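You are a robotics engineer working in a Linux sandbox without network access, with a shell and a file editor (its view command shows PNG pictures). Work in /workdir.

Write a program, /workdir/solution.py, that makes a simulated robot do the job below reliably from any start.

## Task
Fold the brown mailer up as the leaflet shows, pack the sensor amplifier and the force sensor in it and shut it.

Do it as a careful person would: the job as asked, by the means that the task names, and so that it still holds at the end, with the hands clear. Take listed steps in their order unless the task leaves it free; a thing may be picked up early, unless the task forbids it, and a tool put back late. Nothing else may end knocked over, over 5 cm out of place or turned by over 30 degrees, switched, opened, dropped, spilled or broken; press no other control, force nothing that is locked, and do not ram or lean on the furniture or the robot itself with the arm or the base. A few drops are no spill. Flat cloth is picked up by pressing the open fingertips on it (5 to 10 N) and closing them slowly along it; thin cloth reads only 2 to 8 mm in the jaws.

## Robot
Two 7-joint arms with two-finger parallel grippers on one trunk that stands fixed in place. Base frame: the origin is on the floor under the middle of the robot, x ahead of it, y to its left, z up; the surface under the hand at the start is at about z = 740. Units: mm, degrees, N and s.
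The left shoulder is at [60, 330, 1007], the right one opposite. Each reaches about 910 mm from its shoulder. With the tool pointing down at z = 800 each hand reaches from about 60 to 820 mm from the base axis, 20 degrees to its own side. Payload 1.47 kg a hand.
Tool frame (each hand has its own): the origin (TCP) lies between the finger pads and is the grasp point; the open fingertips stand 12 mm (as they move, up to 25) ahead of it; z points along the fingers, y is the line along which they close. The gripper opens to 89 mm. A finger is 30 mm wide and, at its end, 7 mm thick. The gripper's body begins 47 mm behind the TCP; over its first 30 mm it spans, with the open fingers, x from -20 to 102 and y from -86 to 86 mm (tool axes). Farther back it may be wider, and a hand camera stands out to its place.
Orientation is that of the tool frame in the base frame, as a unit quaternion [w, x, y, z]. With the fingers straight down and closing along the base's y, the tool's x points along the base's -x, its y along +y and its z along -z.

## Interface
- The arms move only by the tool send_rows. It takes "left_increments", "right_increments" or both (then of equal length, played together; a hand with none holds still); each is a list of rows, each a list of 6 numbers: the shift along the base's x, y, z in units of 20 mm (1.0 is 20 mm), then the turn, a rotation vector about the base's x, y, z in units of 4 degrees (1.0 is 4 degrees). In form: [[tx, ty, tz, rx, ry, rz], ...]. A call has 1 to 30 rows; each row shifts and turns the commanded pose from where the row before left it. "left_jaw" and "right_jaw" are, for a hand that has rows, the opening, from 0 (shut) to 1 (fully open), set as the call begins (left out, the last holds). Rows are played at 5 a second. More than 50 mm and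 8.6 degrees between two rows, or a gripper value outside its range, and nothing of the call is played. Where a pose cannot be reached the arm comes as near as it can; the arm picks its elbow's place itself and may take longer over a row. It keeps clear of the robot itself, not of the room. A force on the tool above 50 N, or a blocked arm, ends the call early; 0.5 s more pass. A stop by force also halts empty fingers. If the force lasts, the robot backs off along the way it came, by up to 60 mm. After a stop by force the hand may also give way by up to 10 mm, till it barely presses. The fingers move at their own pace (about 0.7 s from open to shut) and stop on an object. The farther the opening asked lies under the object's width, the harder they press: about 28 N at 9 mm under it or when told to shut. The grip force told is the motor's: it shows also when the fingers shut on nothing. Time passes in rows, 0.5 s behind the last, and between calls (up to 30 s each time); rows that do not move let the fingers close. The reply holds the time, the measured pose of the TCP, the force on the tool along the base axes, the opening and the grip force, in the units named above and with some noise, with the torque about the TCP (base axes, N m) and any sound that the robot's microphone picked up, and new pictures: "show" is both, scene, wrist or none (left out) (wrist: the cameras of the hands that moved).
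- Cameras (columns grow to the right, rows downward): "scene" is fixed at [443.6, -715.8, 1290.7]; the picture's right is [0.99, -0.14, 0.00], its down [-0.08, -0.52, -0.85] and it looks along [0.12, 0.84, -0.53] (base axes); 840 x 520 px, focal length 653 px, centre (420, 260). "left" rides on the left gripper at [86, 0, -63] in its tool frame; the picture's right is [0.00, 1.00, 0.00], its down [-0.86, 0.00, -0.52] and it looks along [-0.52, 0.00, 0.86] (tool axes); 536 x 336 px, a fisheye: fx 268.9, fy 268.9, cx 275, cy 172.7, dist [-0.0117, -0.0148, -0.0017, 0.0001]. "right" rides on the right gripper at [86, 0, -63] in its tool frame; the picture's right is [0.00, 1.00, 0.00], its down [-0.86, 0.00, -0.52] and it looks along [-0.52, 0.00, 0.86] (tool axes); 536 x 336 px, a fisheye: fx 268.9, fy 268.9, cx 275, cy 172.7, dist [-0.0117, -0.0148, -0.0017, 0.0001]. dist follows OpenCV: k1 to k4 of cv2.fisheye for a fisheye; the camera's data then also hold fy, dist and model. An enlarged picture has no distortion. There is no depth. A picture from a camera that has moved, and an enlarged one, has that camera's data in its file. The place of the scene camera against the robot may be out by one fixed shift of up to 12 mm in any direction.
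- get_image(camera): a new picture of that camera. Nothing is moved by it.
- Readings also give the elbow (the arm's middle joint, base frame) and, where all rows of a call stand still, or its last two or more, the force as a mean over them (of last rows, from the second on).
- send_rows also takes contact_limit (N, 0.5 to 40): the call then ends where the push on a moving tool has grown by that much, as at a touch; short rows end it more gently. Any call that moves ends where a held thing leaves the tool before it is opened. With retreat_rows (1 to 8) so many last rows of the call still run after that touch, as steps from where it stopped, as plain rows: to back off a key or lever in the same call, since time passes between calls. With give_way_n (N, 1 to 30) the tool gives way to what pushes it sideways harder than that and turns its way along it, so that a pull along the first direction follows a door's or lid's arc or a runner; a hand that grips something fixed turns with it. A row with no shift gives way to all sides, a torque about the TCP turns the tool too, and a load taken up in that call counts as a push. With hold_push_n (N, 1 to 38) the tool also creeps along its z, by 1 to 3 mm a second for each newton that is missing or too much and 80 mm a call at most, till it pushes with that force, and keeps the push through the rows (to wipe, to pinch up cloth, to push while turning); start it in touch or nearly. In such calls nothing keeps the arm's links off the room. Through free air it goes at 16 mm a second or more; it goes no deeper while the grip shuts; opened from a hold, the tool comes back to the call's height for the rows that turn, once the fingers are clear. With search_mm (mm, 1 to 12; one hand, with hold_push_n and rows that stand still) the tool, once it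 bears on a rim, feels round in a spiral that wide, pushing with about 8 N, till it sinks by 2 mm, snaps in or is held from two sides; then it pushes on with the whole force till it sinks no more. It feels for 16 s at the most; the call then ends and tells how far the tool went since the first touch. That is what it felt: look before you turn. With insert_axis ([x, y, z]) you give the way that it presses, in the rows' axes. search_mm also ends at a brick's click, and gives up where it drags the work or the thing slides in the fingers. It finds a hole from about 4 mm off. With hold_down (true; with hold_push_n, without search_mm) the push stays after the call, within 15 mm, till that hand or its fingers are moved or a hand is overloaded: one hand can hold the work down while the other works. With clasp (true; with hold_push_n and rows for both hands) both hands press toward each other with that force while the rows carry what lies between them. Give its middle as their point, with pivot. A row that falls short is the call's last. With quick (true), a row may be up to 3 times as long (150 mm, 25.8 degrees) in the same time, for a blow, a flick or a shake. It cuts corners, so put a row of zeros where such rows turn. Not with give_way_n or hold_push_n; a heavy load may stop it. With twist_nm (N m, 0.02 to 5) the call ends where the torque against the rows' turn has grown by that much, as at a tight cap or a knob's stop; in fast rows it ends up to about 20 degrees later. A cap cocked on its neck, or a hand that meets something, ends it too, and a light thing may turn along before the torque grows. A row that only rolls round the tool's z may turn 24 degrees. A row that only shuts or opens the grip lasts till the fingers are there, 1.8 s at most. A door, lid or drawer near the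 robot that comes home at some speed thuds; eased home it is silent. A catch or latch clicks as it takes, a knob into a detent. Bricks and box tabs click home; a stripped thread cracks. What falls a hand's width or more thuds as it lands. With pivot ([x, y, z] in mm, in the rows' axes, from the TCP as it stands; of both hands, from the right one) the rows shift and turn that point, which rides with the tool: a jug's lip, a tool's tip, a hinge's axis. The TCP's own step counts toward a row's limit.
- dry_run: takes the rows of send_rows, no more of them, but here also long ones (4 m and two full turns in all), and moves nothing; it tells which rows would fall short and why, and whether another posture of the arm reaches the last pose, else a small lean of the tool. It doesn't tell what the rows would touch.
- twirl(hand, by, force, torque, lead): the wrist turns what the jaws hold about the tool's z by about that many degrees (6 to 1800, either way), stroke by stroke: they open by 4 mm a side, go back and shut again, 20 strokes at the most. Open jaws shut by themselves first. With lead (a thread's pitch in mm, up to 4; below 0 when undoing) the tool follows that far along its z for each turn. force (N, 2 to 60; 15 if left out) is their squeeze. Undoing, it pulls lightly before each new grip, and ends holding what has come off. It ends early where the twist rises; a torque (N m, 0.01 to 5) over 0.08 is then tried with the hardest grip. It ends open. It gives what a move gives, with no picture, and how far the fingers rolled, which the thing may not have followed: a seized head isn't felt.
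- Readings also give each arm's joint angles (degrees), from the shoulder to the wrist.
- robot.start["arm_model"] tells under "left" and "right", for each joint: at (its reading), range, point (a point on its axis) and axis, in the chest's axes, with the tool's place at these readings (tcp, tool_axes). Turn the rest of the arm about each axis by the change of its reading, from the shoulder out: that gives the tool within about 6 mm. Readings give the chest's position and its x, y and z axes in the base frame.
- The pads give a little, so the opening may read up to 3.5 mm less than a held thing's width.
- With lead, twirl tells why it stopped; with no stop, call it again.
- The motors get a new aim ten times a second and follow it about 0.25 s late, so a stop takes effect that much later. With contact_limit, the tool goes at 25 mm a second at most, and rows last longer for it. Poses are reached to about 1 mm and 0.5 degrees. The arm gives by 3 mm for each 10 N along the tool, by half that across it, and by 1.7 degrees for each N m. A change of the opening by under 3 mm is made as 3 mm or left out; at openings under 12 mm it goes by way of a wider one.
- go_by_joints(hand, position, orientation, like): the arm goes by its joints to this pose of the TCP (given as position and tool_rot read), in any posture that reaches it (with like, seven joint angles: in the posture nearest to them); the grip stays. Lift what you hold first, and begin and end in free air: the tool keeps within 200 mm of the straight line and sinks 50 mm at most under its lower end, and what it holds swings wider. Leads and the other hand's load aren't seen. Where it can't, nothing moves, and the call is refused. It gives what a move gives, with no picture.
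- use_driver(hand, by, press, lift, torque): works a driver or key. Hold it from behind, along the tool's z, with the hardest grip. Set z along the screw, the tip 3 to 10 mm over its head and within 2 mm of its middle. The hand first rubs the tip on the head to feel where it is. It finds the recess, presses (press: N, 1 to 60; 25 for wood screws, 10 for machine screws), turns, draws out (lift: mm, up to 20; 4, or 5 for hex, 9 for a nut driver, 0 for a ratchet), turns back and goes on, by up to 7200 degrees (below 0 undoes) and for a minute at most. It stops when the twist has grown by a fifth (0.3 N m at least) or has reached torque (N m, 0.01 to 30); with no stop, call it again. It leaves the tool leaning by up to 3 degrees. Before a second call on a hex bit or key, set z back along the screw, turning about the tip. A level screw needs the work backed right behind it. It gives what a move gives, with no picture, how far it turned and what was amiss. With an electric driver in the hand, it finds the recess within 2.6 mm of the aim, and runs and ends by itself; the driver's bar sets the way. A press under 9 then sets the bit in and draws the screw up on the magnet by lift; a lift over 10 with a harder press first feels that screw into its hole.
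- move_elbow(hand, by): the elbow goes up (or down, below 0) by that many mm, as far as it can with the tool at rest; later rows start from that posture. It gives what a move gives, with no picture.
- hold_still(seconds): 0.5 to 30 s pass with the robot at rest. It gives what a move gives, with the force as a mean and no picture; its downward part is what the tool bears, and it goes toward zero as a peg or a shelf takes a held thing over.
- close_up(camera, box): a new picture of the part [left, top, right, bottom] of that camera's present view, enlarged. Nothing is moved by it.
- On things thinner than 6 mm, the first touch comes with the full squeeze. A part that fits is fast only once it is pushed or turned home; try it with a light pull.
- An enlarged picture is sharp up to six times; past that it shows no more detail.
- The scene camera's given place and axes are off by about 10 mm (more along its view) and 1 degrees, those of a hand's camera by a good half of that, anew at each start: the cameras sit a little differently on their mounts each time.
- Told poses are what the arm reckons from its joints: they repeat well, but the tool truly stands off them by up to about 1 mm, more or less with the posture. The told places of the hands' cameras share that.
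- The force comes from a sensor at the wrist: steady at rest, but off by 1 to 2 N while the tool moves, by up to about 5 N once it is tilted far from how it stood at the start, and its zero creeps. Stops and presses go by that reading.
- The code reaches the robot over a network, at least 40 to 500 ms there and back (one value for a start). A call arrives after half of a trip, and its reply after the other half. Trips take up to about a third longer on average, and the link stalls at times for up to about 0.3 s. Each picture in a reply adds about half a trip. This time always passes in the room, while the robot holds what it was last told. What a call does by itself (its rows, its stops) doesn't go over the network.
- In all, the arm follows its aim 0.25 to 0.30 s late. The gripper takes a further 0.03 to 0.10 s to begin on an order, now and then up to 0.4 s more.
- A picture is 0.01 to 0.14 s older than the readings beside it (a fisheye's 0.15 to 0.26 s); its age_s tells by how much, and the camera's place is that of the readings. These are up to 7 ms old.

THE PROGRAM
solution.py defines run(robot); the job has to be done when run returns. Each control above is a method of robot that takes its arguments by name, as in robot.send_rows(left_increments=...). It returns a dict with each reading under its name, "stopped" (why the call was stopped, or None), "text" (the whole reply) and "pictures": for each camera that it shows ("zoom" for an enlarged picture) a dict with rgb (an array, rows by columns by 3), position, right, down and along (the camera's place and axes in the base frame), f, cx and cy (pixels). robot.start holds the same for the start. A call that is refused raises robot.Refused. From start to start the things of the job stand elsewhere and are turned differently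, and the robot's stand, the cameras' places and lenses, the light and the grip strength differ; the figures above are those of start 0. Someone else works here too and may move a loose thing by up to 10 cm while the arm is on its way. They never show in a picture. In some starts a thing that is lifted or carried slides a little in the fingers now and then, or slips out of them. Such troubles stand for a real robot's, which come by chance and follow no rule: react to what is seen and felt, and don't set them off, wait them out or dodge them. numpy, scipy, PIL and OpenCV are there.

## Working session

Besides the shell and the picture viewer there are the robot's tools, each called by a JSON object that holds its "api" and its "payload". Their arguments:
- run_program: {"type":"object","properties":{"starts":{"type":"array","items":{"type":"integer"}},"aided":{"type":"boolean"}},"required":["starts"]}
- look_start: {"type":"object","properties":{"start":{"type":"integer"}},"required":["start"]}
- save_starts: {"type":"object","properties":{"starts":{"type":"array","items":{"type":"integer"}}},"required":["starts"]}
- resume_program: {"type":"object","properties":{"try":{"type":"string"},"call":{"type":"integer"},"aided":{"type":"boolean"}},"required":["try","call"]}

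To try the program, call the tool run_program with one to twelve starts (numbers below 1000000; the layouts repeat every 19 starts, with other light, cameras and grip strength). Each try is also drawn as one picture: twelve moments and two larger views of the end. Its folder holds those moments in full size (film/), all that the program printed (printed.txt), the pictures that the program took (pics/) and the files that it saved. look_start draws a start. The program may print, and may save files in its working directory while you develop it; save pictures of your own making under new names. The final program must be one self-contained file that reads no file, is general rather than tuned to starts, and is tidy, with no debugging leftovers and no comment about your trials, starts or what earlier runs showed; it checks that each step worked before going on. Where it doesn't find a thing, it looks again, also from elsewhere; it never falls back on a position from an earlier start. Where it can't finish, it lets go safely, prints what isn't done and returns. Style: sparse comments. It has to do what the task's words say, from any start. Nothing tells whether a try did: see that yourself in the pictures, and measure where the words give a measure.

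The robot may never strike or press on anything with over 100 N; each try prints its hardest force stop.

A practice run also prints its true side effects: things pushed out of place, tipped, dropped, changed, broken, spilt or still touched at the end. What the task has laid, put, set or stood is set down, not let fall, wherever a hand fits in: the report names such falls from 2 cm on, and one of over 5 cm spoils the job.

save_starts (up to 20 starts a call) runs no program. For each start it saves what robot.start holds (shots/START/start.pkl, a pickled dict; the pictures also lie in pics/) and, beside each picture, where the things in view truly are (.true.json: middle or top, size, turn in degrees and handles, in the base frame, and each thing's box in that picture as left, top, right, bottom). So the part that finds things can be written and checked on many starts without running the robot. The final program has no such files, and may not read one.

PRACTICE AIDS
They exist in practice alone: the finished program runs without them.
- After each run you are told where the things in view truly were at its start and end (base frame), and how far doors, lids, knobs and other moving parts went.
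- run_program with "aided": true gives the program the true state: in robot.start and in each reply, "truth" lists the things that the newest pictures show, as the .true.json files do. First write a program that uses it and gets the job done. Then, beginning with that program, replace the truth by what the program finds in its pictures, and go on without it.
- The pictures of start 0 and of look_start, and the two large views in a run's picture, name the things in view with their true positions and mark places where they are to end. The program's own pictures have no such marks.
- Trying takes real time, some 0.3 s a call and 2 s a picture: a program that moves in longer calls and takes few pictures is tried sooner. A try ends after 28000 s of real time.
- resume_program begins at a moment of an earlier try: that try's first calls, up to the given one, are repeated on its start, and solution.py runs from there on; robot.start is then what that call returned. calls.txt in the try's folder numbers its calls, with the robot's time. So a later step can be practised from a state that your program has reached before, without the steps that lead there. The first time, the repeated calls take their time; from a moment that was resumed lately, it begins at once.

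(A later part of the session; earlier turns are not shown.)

View /workdir/v/a.png

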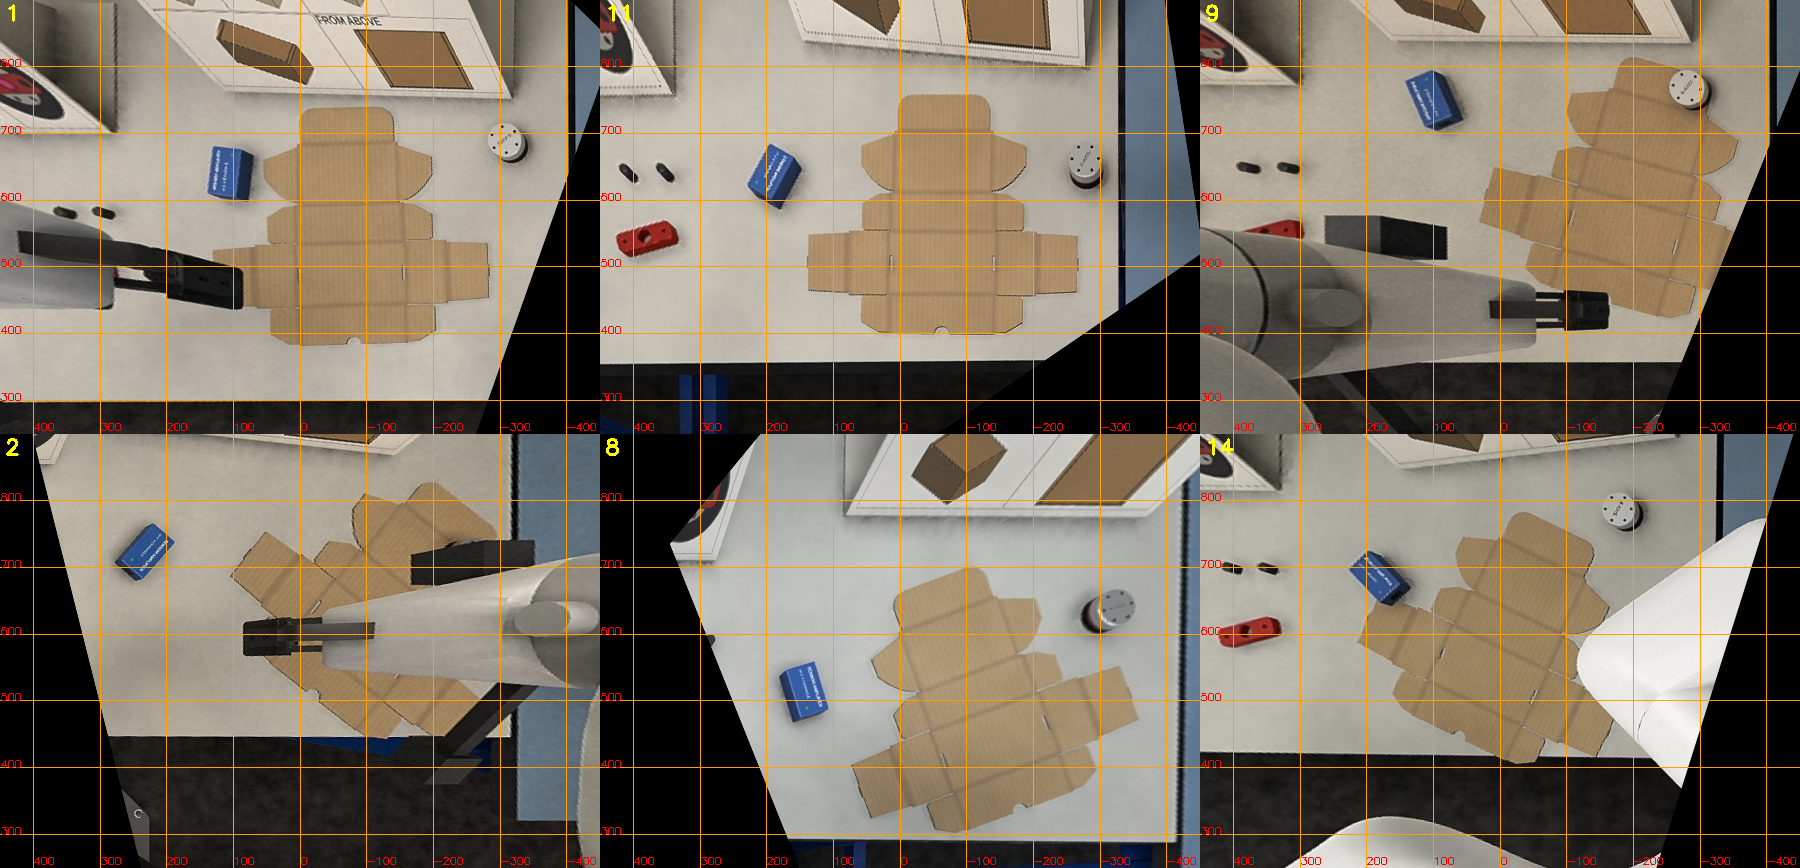

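```bash
cd /workdir
cat > core.py <<'E'
"""Fold the brown mailer, pack the amplifier and the force sensor in it, and shut it."""
import cv2
import numpy as np
from scipy import ndimage
from scipy.optimize import least_squares
from scipy.spatial.transform import Rotation

LEFT, RIGHT = "left", "right"
SIDE = {LEFT: 1, RIGHT: -1}
OTHER = {LEFT: RIGHT, RIGHT: LEFT}
FINGERS_DOWN = np.diag([-1.0, 1.0, -1.0])
FULL = 89.0
PLATE = 6.5
CARD = 1.9
TABLE = 740.0


class Unfinished(Exception):
    pass


def sin(deg):
    return np.sin(np.radians(deg))


def cos(deg):
    return np.cos(np.radians(deg))


def turn(vector_deg):
    return Rotation.from_rotvec(vector_deg, degrees=True).as_matrix()


def turn_between(a, b):
    return Rotation.from_matrix(b @ a.T).as_rotvec(degrees=True)


def about_z(deg):
    return turn([0, 0, deg])


def tip_ahead(width):
    """How far the fingertips stand ahead of the TCP at this opening."""
    return np.sqrt(55.0 ** 2 - (width / 2 - 9) ** 2) - 29.8


def attitude(yaw, lean=0.0, toward=0.0):
    """Fingers down, rolled by yaw, the wrist leaning toward a compass direction."""
    return turn([-lean * sin(toward), lean * cos(toward), 0]) @ about_z(yaw) @ FINGERS_DOWN


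def split_attitude(hand, rot):
    """Yaw (within the wrist's range), lean and its direction; the inverse of attitude."""
    up = -rot[:, 2]
    lean, toward = np.degrees(np.arccos(np.clip(up[2], -1, 1))), np.degrees(np.arctan2(up[1], up[0]))
    flat = rot.T @ attitude(0, lean, toward)
    yaw = np.degrees(np.arctan2(flat[1, 0], flat[0, 0]))
    return SIDE[hand] * ((SIDE[hand] * yaw + 50) % 360 - 50), lean, toward


def blend(hand, a, b, t):
    (ya, la, ta), (yb, lb, tb) = split_attitude(hand, a[1]), split_attitude(hand, b[1])
    lean = (1 - t) * la * np.array([cos(ta), sin(ta)]) + t * lb * np.array([cos(tb), sin(tb)])
    rot = attitude(ya + t * (yb - ya), np.hypot(*lean), np.degrees(np.arctan2(lean[1], lean[0])))
    tip = (1 - t) * (a[0] + 24 * a[1][:, 2]) + t * (b[0] + 24 * b[1][:, 2])
    return tip - 24 * rot[:, 2], rot


class Arms:
    """Turns poses (TCP position, rotation matrix) into rows and keeps track of the commanded poses."""

    def __init__(self, robot):
        self.robot = robot
        self.reading = dict(robot.start)
        self.aim = {hand: self.pose(hand) for hand in SIDE}
        self.pressing = {hand: False for hand in SIDE}

    def pose(self, hand):
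        w, x, y, z = self.reading[hand + "_tool_rot"]
        return np.array(self.reading[hand + "_position"], float), Rotation.from_quat([x, y, z, w]).as_matrix()

    def force(self, hand):
        return np.array(self.reading[hand + "_ft_force"], float)

    def width(self, hand):
        return self.reading[hand + "_gripper_width"]

    def shifted(self, hand, by):
        return self.aim[hand][0] + by, self.aim[hand][1]

    def rows(self, paths, step):
        rows = {hand: [] for hand in paths}
        now = {hand: self.aim[hand] for hand in paths}
        for i in range(max(map(len, paths.values()))):
            legs = {hand: (now[hand], path[min(i, len(path) - 1)]) for hand, path in paths.items()}
            count = 1
            while True:
                leg = {}
                for hand, (a, b) in legs.items():
                    poses = [a] + [blend(hand, a, b, k / count) for k in range(1, count)] + [b]
                    leg[hand] = np.array([np.r_[q[0] - p[0], turn_between(p[1], q[1])] for p, q in zip(poses, poses[1:])])
                sizes = np.linalg.norm(np.vstack(list(leg.values())).reshape(-1, 2, 3), axis=2) / [step, 8.4]
                if sizes.max() <= 1.001:
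                    break
                count = max(count + 1, int(count * sizes.max()))
            for hand in paths:
                rows[hand] += (leg[hand] / [20, 20, 20, 4, 4, 4]).tolist()
                now[hand] = legs[hand][1]
        return rows

    def move(self, paths, jaws=None, step=40.0, **options):
        """Plays the paths of one or both hands together; tells whether they ran to their end."""
        jaws = jaws or {}
        paths = {hand: path if isinstance(path, list) else [path] for hand, path in paths.items()}
        for hand in jaws:
            paths.setdefault(hand, [self.aim[hand]])
        rows = self.rows(paths, step)
        options.update({hand + "_jaw": min(1.0, width / FULL) for hand, width in jaws.items()})
        done = True
        for first in range(0, max(map(len, rows.values())), 30):
            batch = {hand + "_increments": part[first:first + 30] for hand, part in rows.items()}
            self.reading.update(self.robot.send_rows(**batch, **options))
            if self.reading["stopped"]:
                done = False
                break
        for hand, path in paths.items():
            position, rot = self.pose(hand)
            miss = position - path[-1][0]
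            astray = np.linalg.norm(miss) > 5 or np.linalg.norm(turn_between(rot, path[-1][1])) > 3
            if "hold_push_n" in options:
                self.pressing[hand] = True
                self.aim[hand] = position - self.force(hand) * [0.15, 0.15, 0.3], path[-1][1]
            elif not done or astray:
                self.aim[hand] = position, rot
                done = False
            elif np.linalg.norm(self.force(hand)) < 1.5:
                self.aim[hand] = path[-1][0] + 0.5 * miss, turn(0.5 * turn_between(path[-1][1], rot)) @ path[-1][1]
            else:
                self.aim[hand] = path[-1]
        return done

    def wait(self, seconds):
        self.reading.update(self.robot.hold_still(seconds=seconds))

    def grip(self, hand, width):
        self.move({}, {hand: width})

    def press(self, hand, force, path=None, along=(0, 0, -1), rows=5, **options):
        path = path or [self.aim[hand]] * rows
        return self.move({hand: path}, hold_push_n=force, insert_axis=[float(x) for x in along], **options)

    def lift(self, hand, by):
        self.move({hand: self.shifted(hand, [0, 0, by])}, step=25)
        if self.pressing[hand]:
            self.pressing[hand] = False
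            self.aim[hand] = self.pose(hand)
E
cat > devx.py <<'E'

np.set_printoptions(precision=1, suppress=True, linewidth=200)
def short(n):
    return n[13:].replace('left ', 'L').replace('right ', 'R').replace(' wall', '').replace('wall ', '').replace('front ear', 'fe').replace('back ear', 'be').replace('lid wing', 'wing').replace(' flap', '')
FIX={'front wall':(-46,0),'back wall':(46.2,0),'left outer wall':(0,80.7),'right outer wall':(0,-80.7)}
class Dev:
    def __init__(s, robot, arms, box):
        s.r=robot; s.a=arms; s.box=box; s.cam=None; s.T={}
        for t in robot.start.get('truth') or []: s.T[t['name']]=t
        if 'brown mailer' in s.T: s.fit(list(s.T.values()))
        om=arms.move
        def move(paths,jaws=None,**k):
            ok=om(paths,jaws,**k)
            if not ok: print('   !! move', list(paths), (arms.reading['stopped'] or 'astray')[:100], [(arms.pose(h)[0]-(p[-1] if isinstance(p,list) else p)[0]) for h,p in paths.items()], arms.reading['text'].split('chest axes')[-1].split('\n')[1:3] if not arms.reading['stopped'] else '')
            extra=[l for l in arms.reading['text'].split('\n') if 'sound' in l or 'click' in l or 'thud' in l]
            if extra: print('   ',extra)
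            return ok
        arms.move=move
    def fit(s,T):
        A=[];B=[];m=None
        for t in T:
            if t['name']=='brown mailer': m=t;A.append((0,0));B.append(t['centre'][:2])
            n=t['name'][13:]
            if n in FIX: A.append(FIX[n]);B.append(t['pivot'][:2])
        if m is None: return
        A=np.array(A,float);B=np.array(B,float);a=m['yaw']+90
        if len(A)>2:
            x=A-A.mean(0);y=B-B.mean(0)
            a2=np.degrees(np.arctan2((x[:,0]*y[:,1]-x[:,1]*y[:,0]).sum(),(x*y).sum()))
            a=np.clip((a+a2)/2,a-.5,a+.5)
        o=(B-A@about_z(a)[:2,:2].T).mean(0)
        s.box.place=np.array([o[0],o[1],a])
    def look(s,tag='',p=(0,0,30),r=170,fit=True):
        if s.cam is None: s.cam=(s.r.start.get('pictures') or {}).get('scene') or s.r.get_image(camera='scene')['pictures']['scene']
        c=s.cam
        d=s.box.to_base(p)-c['position'];z=d@c['along']
        x=c['cx']+c['f']*(d@c['right'])/z;y=c['cy']+c['f']*(d@c['down'])/z;k=c['f']*r/z
        rep=s.r.close_up(camera='scene',box=[int(b) for b in (max(0,x-k),max(0,y-k*.62),min(840,x+k),min(520,y+k*.62))])
        T=rep.get('truth') or []
        for t in T: s.T[t['name']]=t
        if fit: s.fit(T)
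        tilt=[t['tilt'] for t in T if t['name']=='brown mailer']
        print(tag,'|',' '.join('%s %.0f'%(short(t['name']),t['now']) for t in sorted(T,key=lambda t:short(t['name'])) if 'now' in t and abs(t['now'])>1.5),'|',s.box.place,'tilt %s'%tilt[0] if tilt and tilt[0] else '')
    def ang(s,n):
        return s.T['brown mailer '+n]['now']
    def show(s,tag='',hands=(LEFT,RIGHT)):
        o=[]
        for h in hands:
            p,R=s.a.pose(h);w=s.a.width(h)
            o.append('%s %s F%s w%.0f'%(h[0].upper(),s.box.from_base(p+tip_ahead(w)*R[:,2]),about_z(-s.box.place[2])@s.a.force(h),w))
        print(tag,*o)
E
cat > fold.py <<'E'


class Box:
    """The mailer's frame: u toward the lid, v to the left, z up from the table."""

    def __init__(self):
        self.place = np.zeros(3)

    def to_base(self, point):
        return about_z(self.place[2]) @ np.array(point, float) + [self.place[0], self.place[1], TABLE]

    def from_base(self, point):
        return about_z(-self.place[2]) @ (np.array(point, float) - [self.place[0], self.place[1], TABLE])

    def pose(self, hand, point, yaw, lean=0.0, toward=0.0, at=(0, 0, 24.4)):
        """The pose that puts the tool's point `at` there. Given as for the left hand, mirrored for the right."""
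        s = SIDE[hand]
        rot = about_z(self.place[2]) @ attitude(s * yaw, lean, s * toward)
        return self.to_base(np.multiply(point, [1, s, 1])) - rot @ np.multiply(at, [1, s, 1]), rot

    def direction(self, hand, vector):
        return about_z(self.place[2]) @ np.multiply(vector, [1, SIDE[hand], 1])


def tip_drop(yaw, lean, toward, width):
    """How far the lowest corner of the leaning fingertips lies under their middle."""
    rot = attitude(yaw, lean, toward)
    return 14 * abs(rot[2, 0]) + (width / 2 + PLATE) * abs(rot[2, 1])


class Work:
    def __init__(self, arms, box):
        self.arms, self.box = arms, box

    def travel(self, goals, jaws=None, height=150):
        """Up to a clear height, across, and down to the goals."""
        paths = {}
        for hand, (position, rot) in goals.items():
            start, start_rot = self.arms.aim[hand]
            level = max(TABLE + height, position[2])
            paths[hand] = [(np.r_[start[:2], max(level, start[2])], start_rot), (np.r_[position[:2], level], rot), (position, rot)]
        return self.arms.move(paths, jaws)

    def park_pose(self, hand, yaw=90):
        return self.box.pose(hand, (-10, 230, 170), yaw, 10, 90)

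    def hold(self, hand, u, v, yaw, lean, toward, width, force=20, z=CARD, height=150):
        above = z + 4 + tip_drop(yaw, lean, toward, width)
        at = (0, 0, tip_ahead(width))
        self.travel({hand: self.box.pose(hand, (u, v, above + 10), yaw, lean, toward, at)}, {hand: width}, height)
        self.arms.move({hand: self.box.pose(hand, (u, v, above), yaw, lean, toward, at)}, step=10)
        self.arms.press(hand, force, hold_down=True)

    def slide(self, hand, goal):
        """Drags the flat blank to a new place with the open fingertips."""
        at = (0, 0, tip_ahead(80))
        self.travel({hand: self.box.pose(hand, (20, 0, 6), 90, at=at)}, {hand: 80})
        self.arms.press(hand, 8)
        self.box.place = np.array(goal, float)
        position, rot = self.box.pose(hand, (20, 0, 6), 90, at=at)
        position[2] = self.arms.aim[hand][0][2]
        self.arms.press(hand, 8, [(position, rot)], step=12)
        self.arms.lift(hand, 25)

    def pad_lift(self, hand, edge, outward, yaw, arc, push=6.0, width=60):
        """Catches a flat flap's edge on a finger pad and swings it up; arc holds (inward, up) offsets."""
        out = np.array([cos(outward), sin(outward), 0])
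        at = (0, np.sign(attitude(yaw)[:, 1] @ out) * width / 2, tip_ahead(width))

        def pad(point):
            return self.box.pose(hand, point, yaw, 3, outward, at)

        start = np.r_[edge, 0.3] + 5 * out
        self.travel({hand: pad(start + [0, 0, 8])}, {hand: width}, 100)
        self.arms.move({hand: pad(start)}, step=3)
        self.arms.press(hand, push, along=self.box.direction(hand, -out))
        DEV.show('pad')
        self.arms.move({hand: [self.arms.shifted(hand, self.box.direction(hand, [0, 0, up] - inward * out)) for inward, up in arc]})
        DEV.show('up')
        DEV.look('up', np.r_[edge, 0] * [0.7, 0.7 * SIDE[hand], 1])
        self.arms.move({hand: self.arms.shifted(hand, self.box.direction(hand, 25 * out))})
        self.arms.lift(hand, 10)

    def front_wall(self, hand, angle, first=-15):
        def finger(a, radius=46):
            point = (-46 - radius * cos(a) - sin(a), 35, 1 + radius * sin(a) - cos(a))
            return self.box.pose(hand, point, 270, np.interp(a, [0, 110, 150], [35, 35, 20]), 180, (0, -6, 24.4))

        self.travel({hand: self.box.pose(hand, (-120, 35, -12), 270, 35, 180, (0, -6, 24.4))}, {hand: 0}, 100)
        self.arms.move({hand: [finger(a) for a in np.linspace(first, angle, 14)]})
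        self.arms.wait(4)
        DEV.show('front'); DEV.look('front')
        self.arms.move({hand: [finger(a) for a in np.linspace(angle, 55, 6)]})
E
cat > rp.sh <<'E'
cat core.py fold.py devx.py $1 > solution.py
E
cat > e5.py <<'E'
def run(robot):
    global DEV
    a=Arms(robot);box=Box();w=Work(a,box);DEV=d=Dev(robot,a,box)
    w.travel({LEFT:w.park_pose(LEFT)})
    w.slide(RIGHT,(375,-60,0))
    w.travel({RIGHT:w.park_pose(RIGHT,270)})
    d.look('slid',r=300)
    w.hold(LEFT,15,10,180,22,0,60)
    d.show('hold')
    w.front_wall(RIGHT,146)
    d.look('front rest')
    a.lift(LEFT,20)
    w.hold(LEFT,0,20,90,20,90,50)
    d.show('hold')
    arc=[(L*(1-cos(t))+o,L*sin(t)) for L in [60] for t,o in ((7,.3),(16,.8),(26,1.3),(36,1.8),(46,2.3))]
    w.pad_lift(RIGHT,(-28,200.4),90,0,arc,push=4)
    d.look('side rest',(0,-120,0))
    a.lift(LEFT,20)
    w.hold(LEFT,0,20,0,20,120,50)
    arc=[(L*(1-cos(t))+o,L*sin(t)) for L in [52] for t,o in ((7,.3),(16,.8),(26,1.3),(36,1.8),(46,2.3))]
    w.pad_lift(RIGHT,(246,-10),0,90,arc,push=4)
    d.look('lid rest',(150,0,0))
E
sh rp.sh e5.py
```

```text
(no output)
```

{"api": "run_program", "payload": {"starts": [1], "aided": true}}

```text
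start 1: the program ran to its end; ended at 79 s after 41 calls; force stops 0; side effects: mailer is still touched; picture: runs/013_start1/film.png
truly, at the start (base frame, mm): brown mailer middle [486.0, -100.0, 741.0], turned -88.0 degrees; sensor amplifier middle [630.0, 66.0, 748.0], turned -7.0 degrees; brown mailer inside top [490.0, -100.0, 742.0], turned -88.0 degrees; force sensor middle [676.0, -336.0, 749.0], turned 129.0 degrees; brown mailer left inner wall middle [481.0, 71.0, 741.0], turned to -0.0 degrees (shut 90.0, open 0.0); brown mailer left wall top middle [482.0, 41.0, 741.0], turned to -0.0 degrees (shut 90.0, open 0.0); brown mailer left outer wall middle [483.0, 10.0, 741.0], turned to -0.0 degrees (shut 90.0, open 0.0); brown mailer left front ear middle [410.0, -4.0, 741.0], turned to -0.0 degrees (shut 90.0, open 0.0); red bridge middle [478.0, 280.0, 745.0], turned -75.0 degrees; brown mailer right front ear middle [416.0, -201.0, 741.0], turned to -0.0 degrees (shut 90.0, open 0.0); end cap middle [573.0, 250.0, 747.0], turned -90.0 degrees; brown mailer left back ear middle [556.0, 0.0, 741.0], turned to 0.0 degrees (shut 90.0, open 0.0); brown mailer right inner wall middle [491.0, -272.0, 741.0], turned to -0.0 degrees (shut 90.0, open 0.0); brown mailer right wall top middle [490.0, -242.0, 741.0], turned to -0.0 degrees (shut 90.0, open 0.0); brown mailer right outer wall middle [489.0, -210.0, 741.0], turned to -0.0 degrees (shut 90.0, open 0.0); end cap middle [573.0, 305.0, 747.0], turned -90.0 degrees
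truly, at the end (base frame, mm): brown mailer middle [420.0, -86.0, 741.0], turned -91.0 degrees; sensor amplifier middle [630.0, 67.0, 748.0], turned -9.0 degrees; brown mailer inside top [424.0, -86.0, 742.0], turned -91.0 degrees; force sensor middle [676.0, -336.0, 749.0], turned 129.0 degrees; brown mailer tuck flap middle [639.0, -89.0, 741.0], turned to -0.0 degrees (shut 90.0, open 0.0); brown mailer left outer wall middle [421.0, 24.0, 741.0], turned to 0.0 degrees (shut 90.0, open 0.0); brown mailer front wall middle [345.0, -85.0, 741.0], turned to 0.1 degrees (shut 90.0, open 0.0); brown mailer back wall middle [495.0, -87.0, 741.0], turned to 0.0 degrees (shut 90.0, open 0.0); brown mailer left front ear middle [348.0, 13.0, 741.0], turned to 0.3 degrees (shut 90.0, open 0.0); brown mailer left back ear middle [494.0, 11.0, 741.0], turned to 0.3 degrees (shut 90.0, open 0.0); brown mailer lid middle [569.0, -88.0, 741.0], turned to -0.0 degrees (shut 90.0, open 0.0); brown mailer left wall top middle [422.0, 55.0, 741.0], turned to 0.0 degrees (shut 90.0, open 0.0); brown mailer left lid wing middle [570.0, 6.0, 741.0], turned to 0.2 degrees (shut 90.0, open 0.0); brown mailer left inner wall middle [422.0, 86.0, 741.0], turned to 0.0 degrees (shut 90.0, open 0.0); brown mailer right outer wall middle [418.0, -196.0, 741.0], turned to 0.0 degrees (shut 90.0, open 0.0); brown mailer right front ear middle [345.0, -184.0, 741.0], turned to 0.3 degrees (shut 90.0, open 0.0)
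truly, parts that move: brown mailer left inner wall turns from 90 (shut) to 0 (open) degrees: -0 at the start, -0 to -0 on the way, 0 at the end; brown mailer left wall top turns from 90 (shut) to 0 (open) degrees: -0 at the start, -0 to -0 on the way, 0 at the end; brown mailer left outer wall turns from 90 (shut) to 0 (open) degrees: -0 at the start, -0 to 0.1 on the way, 0 at the end; brown mailer left front ear turns from 90 (shut) to 0 (open) degrees: -0 at the start, -0 to 0.3 on the way, 0.3 at the end; brown mailer right front ear turns from 90 (shut) to 0 (open) degrees: -0 at the start, -0 to 0.3 on the way, 0.3 at the end; brown mailer left back ear turns from 90 (shut) to 0 (open) degrees: 0 at the start, 0 to 0.3 on the way, 0.3 at the end; brown mailer right inner wall turns from 90 (shut) to 0 (open) degrees: -0 at the start, -0 to -0 on the way, -0 at the end; brown mailer right wall top turns from 90 (shut) to 0 (open) degrees: -0 at the start, -0 to -0 on the way, -0 at the end
   !! move ['right'] stopped in row 1 (right hand): the held thing left the tool; the commanded pose is now the measured  [array([-2.5, -0.8, -2. ])] 
slid |  | [418.3 -70.    0.2] 
hold L [16.2  8.6  6.4] F[-5.8  3.7 20.7] w62 R [ -54.2 -220.5  179. ] F[-0.1 -0.1  0.2] w80
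   !! move ['right'] astray [array([-0.4,  0.6, 89. ])] []
   !! move ['right'] astray [array([-117.7,    0.1,   47.8])] []
front L [16.8  8.2  6.4] F[-5.1  3.8 20.2] w62 R [-115.4  -34.4   80.4] F[-0.1  0.1  0.5] w0
front |  | [420.  -71.4   0.1] 
   !! move ['right'] astray [array([ 5. , -0.5,  2.3])] []
front rest |  | [420.2 -71.6   0.2] 
   !! move ['left'] stopped in row 1 (left hand): the held thing left the tool; the commanded pose is now the measured o [array([-1.8,  2.7, -5.3])] 
hold L [ 0.6 19.6  6.1] F[-4.9  4.4 20.1] w52 R [-63.4 -34.7  43.8] F[0.  0.1 0.6] w0
pad L [ 0.9 19.1  6.1] F[-4.1  3.8 19.9] w51 R [ -28.  -168.7    2.8] F[-2.1 -1.6  6.9] w61
up L [ 0.9 19.   6.1] F[-4.1  3.6 19.4] w51 R [ -28.  -147.1   45. ] F[-0.1  0.2  0.2] w60
up |  | [421.2 -72.4   0.2] 
side rest |  | [421.2 -72.4   0.2] 
   !! move ['left'] stopped in row 1 (left hand): the held thing left the tool; the commanded pose is now the measured o [array([-1.7,  1.3, -4.8])] 
pad L [ 1.6 14.4 -3.5] F[-2.5  0.1 18.7] w53 R [214.1  10.    3.1] F[ 0.9 -0.   1.8] w61
up L [ 1.6 14.4 -3.5] F[-2.7  0.2 19.1] w53 R [194.7  10.1  39.6] F[0.  0.2 0.1] w60
up |  | [420.  -86.2  -0.8] 
lid rest |  | [420.  -86.2  -0.8]
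```

```bash
cd /workdir && ls && cat core.py && cat fold.py && cat devx.py && cat e5.py && cat rp.sh
```

```text
core.py
dev.py
devx.py
e1.py
e2.py
e3.py
e4.py
e5.py
fold.py
geo.py
gr.py
mont.py
pics
rect.py
rp.sh
runs
shots
solution.py
start0
v
zm.py
"""Fold the brown mailer, pack the amplifier and the force sensor in it, and shut it."""
import cv2
import numpy as np
from scipy import ndimage
from scipy.optimize import least_squares
from scipy.spatial.transform import Rotation

LEFT, RIGHT = "left", "right"
SIDE = {LEFT: 1, RIGHT: -1}
OTHER = {LEFT: RIGHT, RIGHT: LEFT}
FINGERS_DOWN = np.diag([-1.0, 1.0, -1.0])
FULL = 89.0
PLATE = 6.5
CARD = 1.9
TABLE = 740.0


class Unfinished(Exception):
    pass


def sin(deg):
    return np.sin(np.radians(deg))


def cos(deg):
    return np.cos(np.radians(deg))


def turn(vector_deg):
    return Rotation.from_rotvec(vector_deg, degrees=True).as_matrix()


def turn_between(a, b):
    return Rotation.from_matrix(b @ a.T).as_rotvec(degrees=True)


def about_z(deg):
    return turn([0, 0, deg])


def tip_ahead(width):
    """How far the fingertips stand ahead of the TCP at this opening."""
    return np.sqrt(55.0 ** 2 - (width / 2 - 9) ** 2) - 29.8


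def attitude(yaw, lean=0.0, toward=0.0):
    """Fingers down, rolled by yaw, the wrist leaning toward a compass direction."""
    return turn([-lean * sin(toward), lean * cos(toward), 0]) @ about_z(yaw) @ FINGERS_DOWN


def split_attitude(hand, rot):
    """Yaw (within the wrist's range), lean and its direction; the inverse of attitude."""
    up = -rot[:, 2]
    lean, toward = np.degrees(np.arccos(np.clip(up[2], -1, 1))), np.degrees(np.arctan2(up[1], up[0]))
    flat = rot.T @ attitude(0, lean, toward)
    yaw = np.degrees(np.arctan2(flat[1, 0], flat[0, 0]))
    return SIDE[hand] * ((SIDE[hand] * yaw + 50) % 360 - 50), lean, toward


def blend(hand, a, b, t):
    (ya, la, ta), (yb, lb, tb) = split_attitude(hand, a[1]), split_attitude(hand, b[1])
    lean = (1 - t) * la * np.array([cos(ta), sin(ta)]) + t * lb * np.array([cos(tb), sin(tb)])
    rot = attitude(ya + t * (yb - ya), np.hypot(*lean), np.degrees(np.arctan2(lean[1], lean[0])))
    tip = (1 - t) * (a[0] + 24 * a[1][:, 2]) + t * (b[0] + 24 * b[1][:, 2])
    return tip - 24 * rot[:, 2], rot


class Arms:
    """Turns poses (TCP position, rotation matrix) into rows and keeps track of the commanded poses."""

    def __init__(self, robot):
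        self.robot = robot
        self.reading = dict(robot.start)
        self.aim = {hand: self.pose(hand) for hand in SIDE}
        self.pressing = {hand: False for hand in SIDE}

    def pose(self, hand):
        w, x, y, z = self.reading[hand + "_tool_rot"]
        return np.array(self.reading[hand + "_position"], float), Rotation.from_quat([x, y, z, w]).as_matrix()

    def force(self, hand):
        return np.array(self.reading[hand + "_ft_force"], float)

    def width(self, hand):
        return self.reading[hand + "_gripper_width"]

    def shifted(self, hand, by):
        return self.aim[hand][0] + by, self.aim[hand][1]

    def rows(self, paths, step):
        rows = {hand: [] for hand in paths}
        now = {hand: self.aim[hand] for hand in paths}
        for i in range(max(map(len, paths.values()))):
            legs = {hand: (now[hand], path[min(i, len(path) - 1)]) for hand, path in paths.items()}
            count = 1
            while True:
                leg = {}
                for hand, (a, b) in legs.items():
                    poses = [a] + [blend(hand, a, b, k / count) for k in range(1, count)] + [b]
                    leg[hand] = np.array([np.r_[q[0] - p[0], turn_between(p[1], q[1])] for p, q in zip(poses, poses[1:])])
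                sizes = np.linalg.norm(np.vstack(list(leg.values())).reshape(-1, 2, 3), axis=2) / [step, 8.4]
                if sizes.max() <= 1.001:
                    break
                count = max(count + 1, int(count * sizes.max()))
            for hand in paths:
                rows[hand] += (leg[hand] / [20, 20, 20, 4, 4, 4]).tolist()
                now[hand] = legs[hand][1]
        return rows

    def move(self, paths, jaws=None, step=40.0, **options):
        """Plays the paths of one or both hands together; tells whether they ran to their end."""
        jaws = jaws or {}
        paths = {hand: path if isinstance(path, list) else [path] for hand, path in paths.items()}
        for hand in jaws:
            paths.setdefault(hand, [self.aim[hand]])
        rows = self.rows(paths, step)
        options.update({hand + "_jaw": min(1.0, width / FULL) for hand, width in jaws.items()})
        done = True
        for first in range(0, max(map(len, rows.values())), 30):
            batch = {hand + "_increments": part[first:first + 30] for hand, part in rows.items()}
            self.reading.update(self.robot.send_rows(**batch, **options))
            if self.reading["stopped"]:
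                done = False
                break
        for hand, path in paths.items():
            position, rot = self.pose(hand)
            miss = position - path[-1][0]
            astray = np.linalg.norm(miss) > 5 or np.linalg.norm(turn_between(rot, path[-1][1])) > 3
            if "hold_push_n" in options:
                self.pressing[hand] = True
                self.aim[hand] = position - self.force(hand) * [0.15, 0.15, 0.3], path[-1][1]
            elif not done or astray:
                self.aim[hand] = position, rot
                done = False
            elif np.linalg.norm(self.force(hand)) < 1.5:
                self.aim[hand] = path[-1][0] + 0.5 * miss, turn(0.5 * turn_between(path[-1][1], rot)) @ path[-1][1]
            else:
                self.aim[hand] = path[-1]
        return done

    def wait(self, seconds):
        self.reading.update(self.robot.hold_still(seconds=seconds))

    def grip(self, hand, width):
        self.move({}, {hand: width})

    def press(self, hand, force, path=None, along=(0, 0, -1), rows=5, **options):
        path = path or [self.aim[hand]] * rows
        return self.move({hand: path}, hold_push_n=force, insert_axis=[float(x) for x in along], **options)

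    def lift(self, hand, by):
        self.move({hand: self.shifted(hand, [0, 0, by])}, step=25)
        if self.pressing[hand]:
            self.pressing[hand] = False
            self.aim[hand] = self.pose(hand)


class Box:
    """The mailer's frame: u toward the lid, v to the left, z up from the table."""

    def __init__(self):
        self.place = np.zeros(3)

    def to_base(self, point):
        return about_z(self.place[2]) @ np.array(point, float) + [self.place[0], self.place[1], TABLE]

    def from_base(self, point):
        return about_z(-self.place[2]) @ (np.array(point, float) - [self.place[0], self.place[1], TABLE])

    def pose(self, hand, point, yaw, lean=0.0, toward=0.0, at=(0, 0, 24.4)):
        """The pose that puts the tool's point `at` there. Given as for the left hand, mirrored for the right."""
        s = SIDE[hand]
        rot = about_z(self.place[2]) @ attitude(s * yaw, lean, s * toward)
        return self.to_base(np.multiply(point, [1, s, 1])) - rot @ np.multiply(at, [1, s, 1]), rot

    def direction(self, hand, vector):
        return about_z(self.place[2]) @ np.multiply(vector, [1, SIDE[hand], 1])


def tip_drop(yaw, lean, toward, width):
    """How far the lowest corner of the leaning fingertips lies under their middle."""
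    rot = attitude(yaw, lean, toward)
    return 14 * abs(rot[2, 0]) + (width / 2 + PLATE) * abs(rot[2, 1])


class Work:
    def __init__(self, arms, box):
        self.arms, self.box = arms, box

    def travel(self, goals, jaws=None, height=150):
        """Up to a clear height, across, and down to the goals."""
        paths = {}
        for hand, (position, rot) in goals.items():
            start, start_rot = self.arms.aim[hand]
            level = max(TABLE + height, position[2])
            paths[hand] = [(np.r_[start[:2], max(level, start[2])], start_rot), (np.r_[position[:2], level], rot), (position, rot)]
        return self.arms.move(paths, jaws)

    def park_pose(self, hand, yaw=90):
        return self.box.pose(hand, (-10, 230, 170), yaw, 10, 90)

    def hold(self, hand, u, v, yaw, lean, toward, width, force=20, z=CARD, height=150):
        above = z + 4 + tip_drop(yaw, lean, toward, width)
        at = (0, 0, tip_ahead(width))
        self.travel({hand: self.box.pose(hand, (u, v, above + 10), yaw, lean, toward, at)}, {hand: width}, height)
        self.arms.move({hand: self.box.pose(hand, (u, v, above), yaw, lean, toward, at)}, step=10)
        self.arms.press(hand, force, hold_down=True)

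    def slide(self, hand, goal):
        """Drags the flat blank to a new place with the open fingertips."""
        at = (0, 0, tip_ahead(80))
        self.travel({hand: self.box.pose(hand, (20, 0, 6), 90, at=at)}, {hand: 80})
        self.arms.press(hand, 8)
        self.box.place = np.array(goal, float)
        position, rot = self.box.pose(hand, (20, 0, 6), 90, at=at)
        position[2] = self.arms.aim[hand][0][2]
        self.arms.press(hand, 8, [(position, rot)], step=12)
        self.arms.lift(hand, 25)

    def pad_lift(self, hand, edge, outward, yaw, arc, push=6.0, width=60):
        """Catches a flat flap's edge on a finger pad and swings it up; arc holds (inward, up) offsets."""
        out = np.array([cos(outward), sin(outward), 0])
        at = (0, np.sign(attitude(yaw)[:, 1] @ out) * width / 2, tip_ahead(width))

        def pad(point):
            return self.box.pose(hand, point, yaw, 3, outward, at)

        start = np.r_[edge, 0.3] + 5 * out
        self.travel({hand: pad(start + [0, 0, 8])}, {hand: width}, 100)
        self.arms.move({hand: pad(start)}, step=3)
        self.arms.press(hand, push, along=self.box.direction(hand, -out))
        DEV.show('pad')
        self.arms.move({hand: [self.arms.shifted(hand, self.box.direction(hand, [0, 0, up] - inward * out)) for inward, up in arc]})
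        DEV.show('up')
        DEV.look('up', np.r_[edge, 0] * [0.7, 0.7 * SIDE[hand], 1])
        self.arms.move({hand: self.arms.shifted(hand, self.box.direction(hand, 25 * out))})
        self.arms.lift(hand, 10)

    def front_wall(self, hand, angle, first=-15):
        def finger(a, radius=46):
            point = (-46 - radius * cos(a) - sin(a), 35, 1 + radius * sin(a) - cos(a))
            return self.box.pose(hand, point, 270, np.interp(a, [0, 110, 150], [35, 35, 20]), 180, (0, -6, 24.4))

        self.travel({hand: self.box.pose(hand, (-120, 35, -12), 270, 35, 180, (0, -6, 24.4))}, {hand: 0}, 100)
        self.arms.move({hand: [finger(a) for a in np.linspace(first, angle, 14)]})
        self.arms.wait(4)
        DEV.show('front'); DEV.look('front')
        self.arms.move({hand: [finger(a) for a in np.linspace(angle, 55, 6)]})

np.set_printoptions(precision=1, suppress=True, linewidth=200)
def short(n):
    return n[13:].replace('left ', 'L').replace('right ', 'R').replace(' wall', '').replace('wall ', '').replace('front ear', 'fe').replace('back ear', 'be').replace('lid wing', 'wing').replace(' flap', '')
FIX={'front wall':(-46,0),'back wall':(46.2,0),'left outer wall':(0,80.7),'right outer wall':(0,-80.7)}
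class Dev:
    def __init__(s, robot, arms, box):
        s.r=robot; s.a=arms; s.box=box; s.cam=None; s.T={}
        for t in robot.start.get('truth') or []: s.T[t['name']]=t
        if 'brown mailer' in s.T: s.fit(list(s.T.values()))
        om=arms.move
        def move(paths,jaws=None,**k):
            ok=om(paths,jaws,**k)
            if not ok: print('   !! move', list(paths), (arms.reading['stopped'] or 'astray')[:100], [(arms.pose(h)[0]-(p[-1] if isinstance(p,list) else p)[0]) for h,p in paths.items()], arms.reading['text'].split('chest axes')[-1].split('\n')[1:3] if not arms.reading['stopped'] else '')
            extra=[l for l in arms.reading['text'].split('\n') if 'sound' in l or 'click' in l or 'thud' in l]
            if extra: print('   ',extra)
            return ok
        arms.move=move
    def fit(s,T):
        A=[];B=[];m=None
        for t in T:
            if t['name']=='brown mailer': m=t;A.append((0,0));B.append(t['centre'][:2])
            n=t['name'][13:]
            if n in FIX: A.append(FIX[n]);B.append(t['pivot'][:2])
        if m is None: return
        A=np.array(A,float);B=np.array(B,float);a=m['yaw']+90
        if len(A)>2:
            x=A-A.mean(0);y=B-B.mean(0)
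            a2=np.degrees(np.arctan2((x[:,0]*y[:,1]-x[:,1]*y[:,0]).sum(),(x*y).sum()))
            a=np.clip((a+a2)/2,a-.5,a+.5)
        o=(B-A@about_z(a)[:2,:2].T).mean(0)
        s.box.place=np.array([o[0],o[1],a])
    def look(s,tag='',p=(0,0,30),r=170,fit=True):
        if s.cam is None: s.cam=(s.r.start.get('pictures') or {}).get('scene') or s.r.get_image(camera='scene')['pictures']['scene']
        c=s.cam
        d=s.box.to_base(p)-c['position'];z=d@c['along']
        x=c['cx']+c['f']*(d@c['right'])/z;y=c['cy']+c['f']*(d@c['down'])/z;k=c['f']*r/z
        rep=s.r.close_up(camera='scene',box=[int(b) for b in (max(0,x-k),max(0,y-k*.62),min(840,x+k),min(520,y+k*.62))])
        T=rep.get('truth') or []
        for t in T: s.T[t['name']]=t
        if fit: s.fit(T)
        tilt=[t['tilt'] for t in T if t['name']=='brown mailer']
        print(tag,'|',' '.join('%s %.0f'%(short(t['name']),t['now']) for t in sorted(T,key=lambda t:short(t['name'])) if 'now' in t and abs(t['now'])>1.5),'|',s.box.place,'tilt %s'%tilt[0] if tilt and tilt[0] else '')
    def ang(s,n):
        return s.T['brown mailer '+n]['now']
    def show(s,tag='',hands=(LEFT,RIGHT)):
        o=[]
        for h in hands:
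            p,R=s.a.pose(h);w=s.a.width(h)
            o.append('%s %s F%s w%.0f'%(h[0].upper(),s.box.from_base(p+tip_ahead(w)*R[:,2]),about_z(-s.box.place[2])@s.a.force(h),w))
        print(tag,*o)
def run(robot):
    global DEV
    a=Arms(robot);box=Box();w=Work(a,box);DEV=d=Dev(robot,a,box)
    w.travel({LEFT:w.park_pose(LEFT)})
    w.slide(RIGHT,(375,-60,0))
    w.travel({RIGHT:w.park_pose(RIGHT,270)})
    d.look('slid',r=300)
    w.hold(LEFT,15,10,180,22,0,60)
    d.show('hold')
    w.front_wall(RIGHT,146)
    d.look('front rest')
    a.lift(LEFT,20)
    w.hold(LEFT,0,20,90,20,90,50)
    d.show('hold')
    arc=[(L*(1-cos(t))+o,L*sin(t)) for L in [60] for t,o in ((7,.3),(16,.8),(26,1.3),(36,1.8),(46,2.3))]
    w.pad_lift(RIGHT,(-28,200.4),90,0,arc,push=4)
    d.look('side rest',(0,-120,0))
    a.lift(LEFT,20)
    w.hold(LEFT,0,20,0,20,120,50)
    arc=[(L*(1-cos(t))+o,L*sin(t)) for L in [52] for t,o in ((7,.3),(16,.8),(26,1.3),(36,1.8),(46,2.3))]
    w.pad_lift(RIGHT,(246,-10),0,90,arc,push=4)
    d.look('lid rest',(150,0,0))
cat core.py fold.py devx.py $1 > solution.py
```

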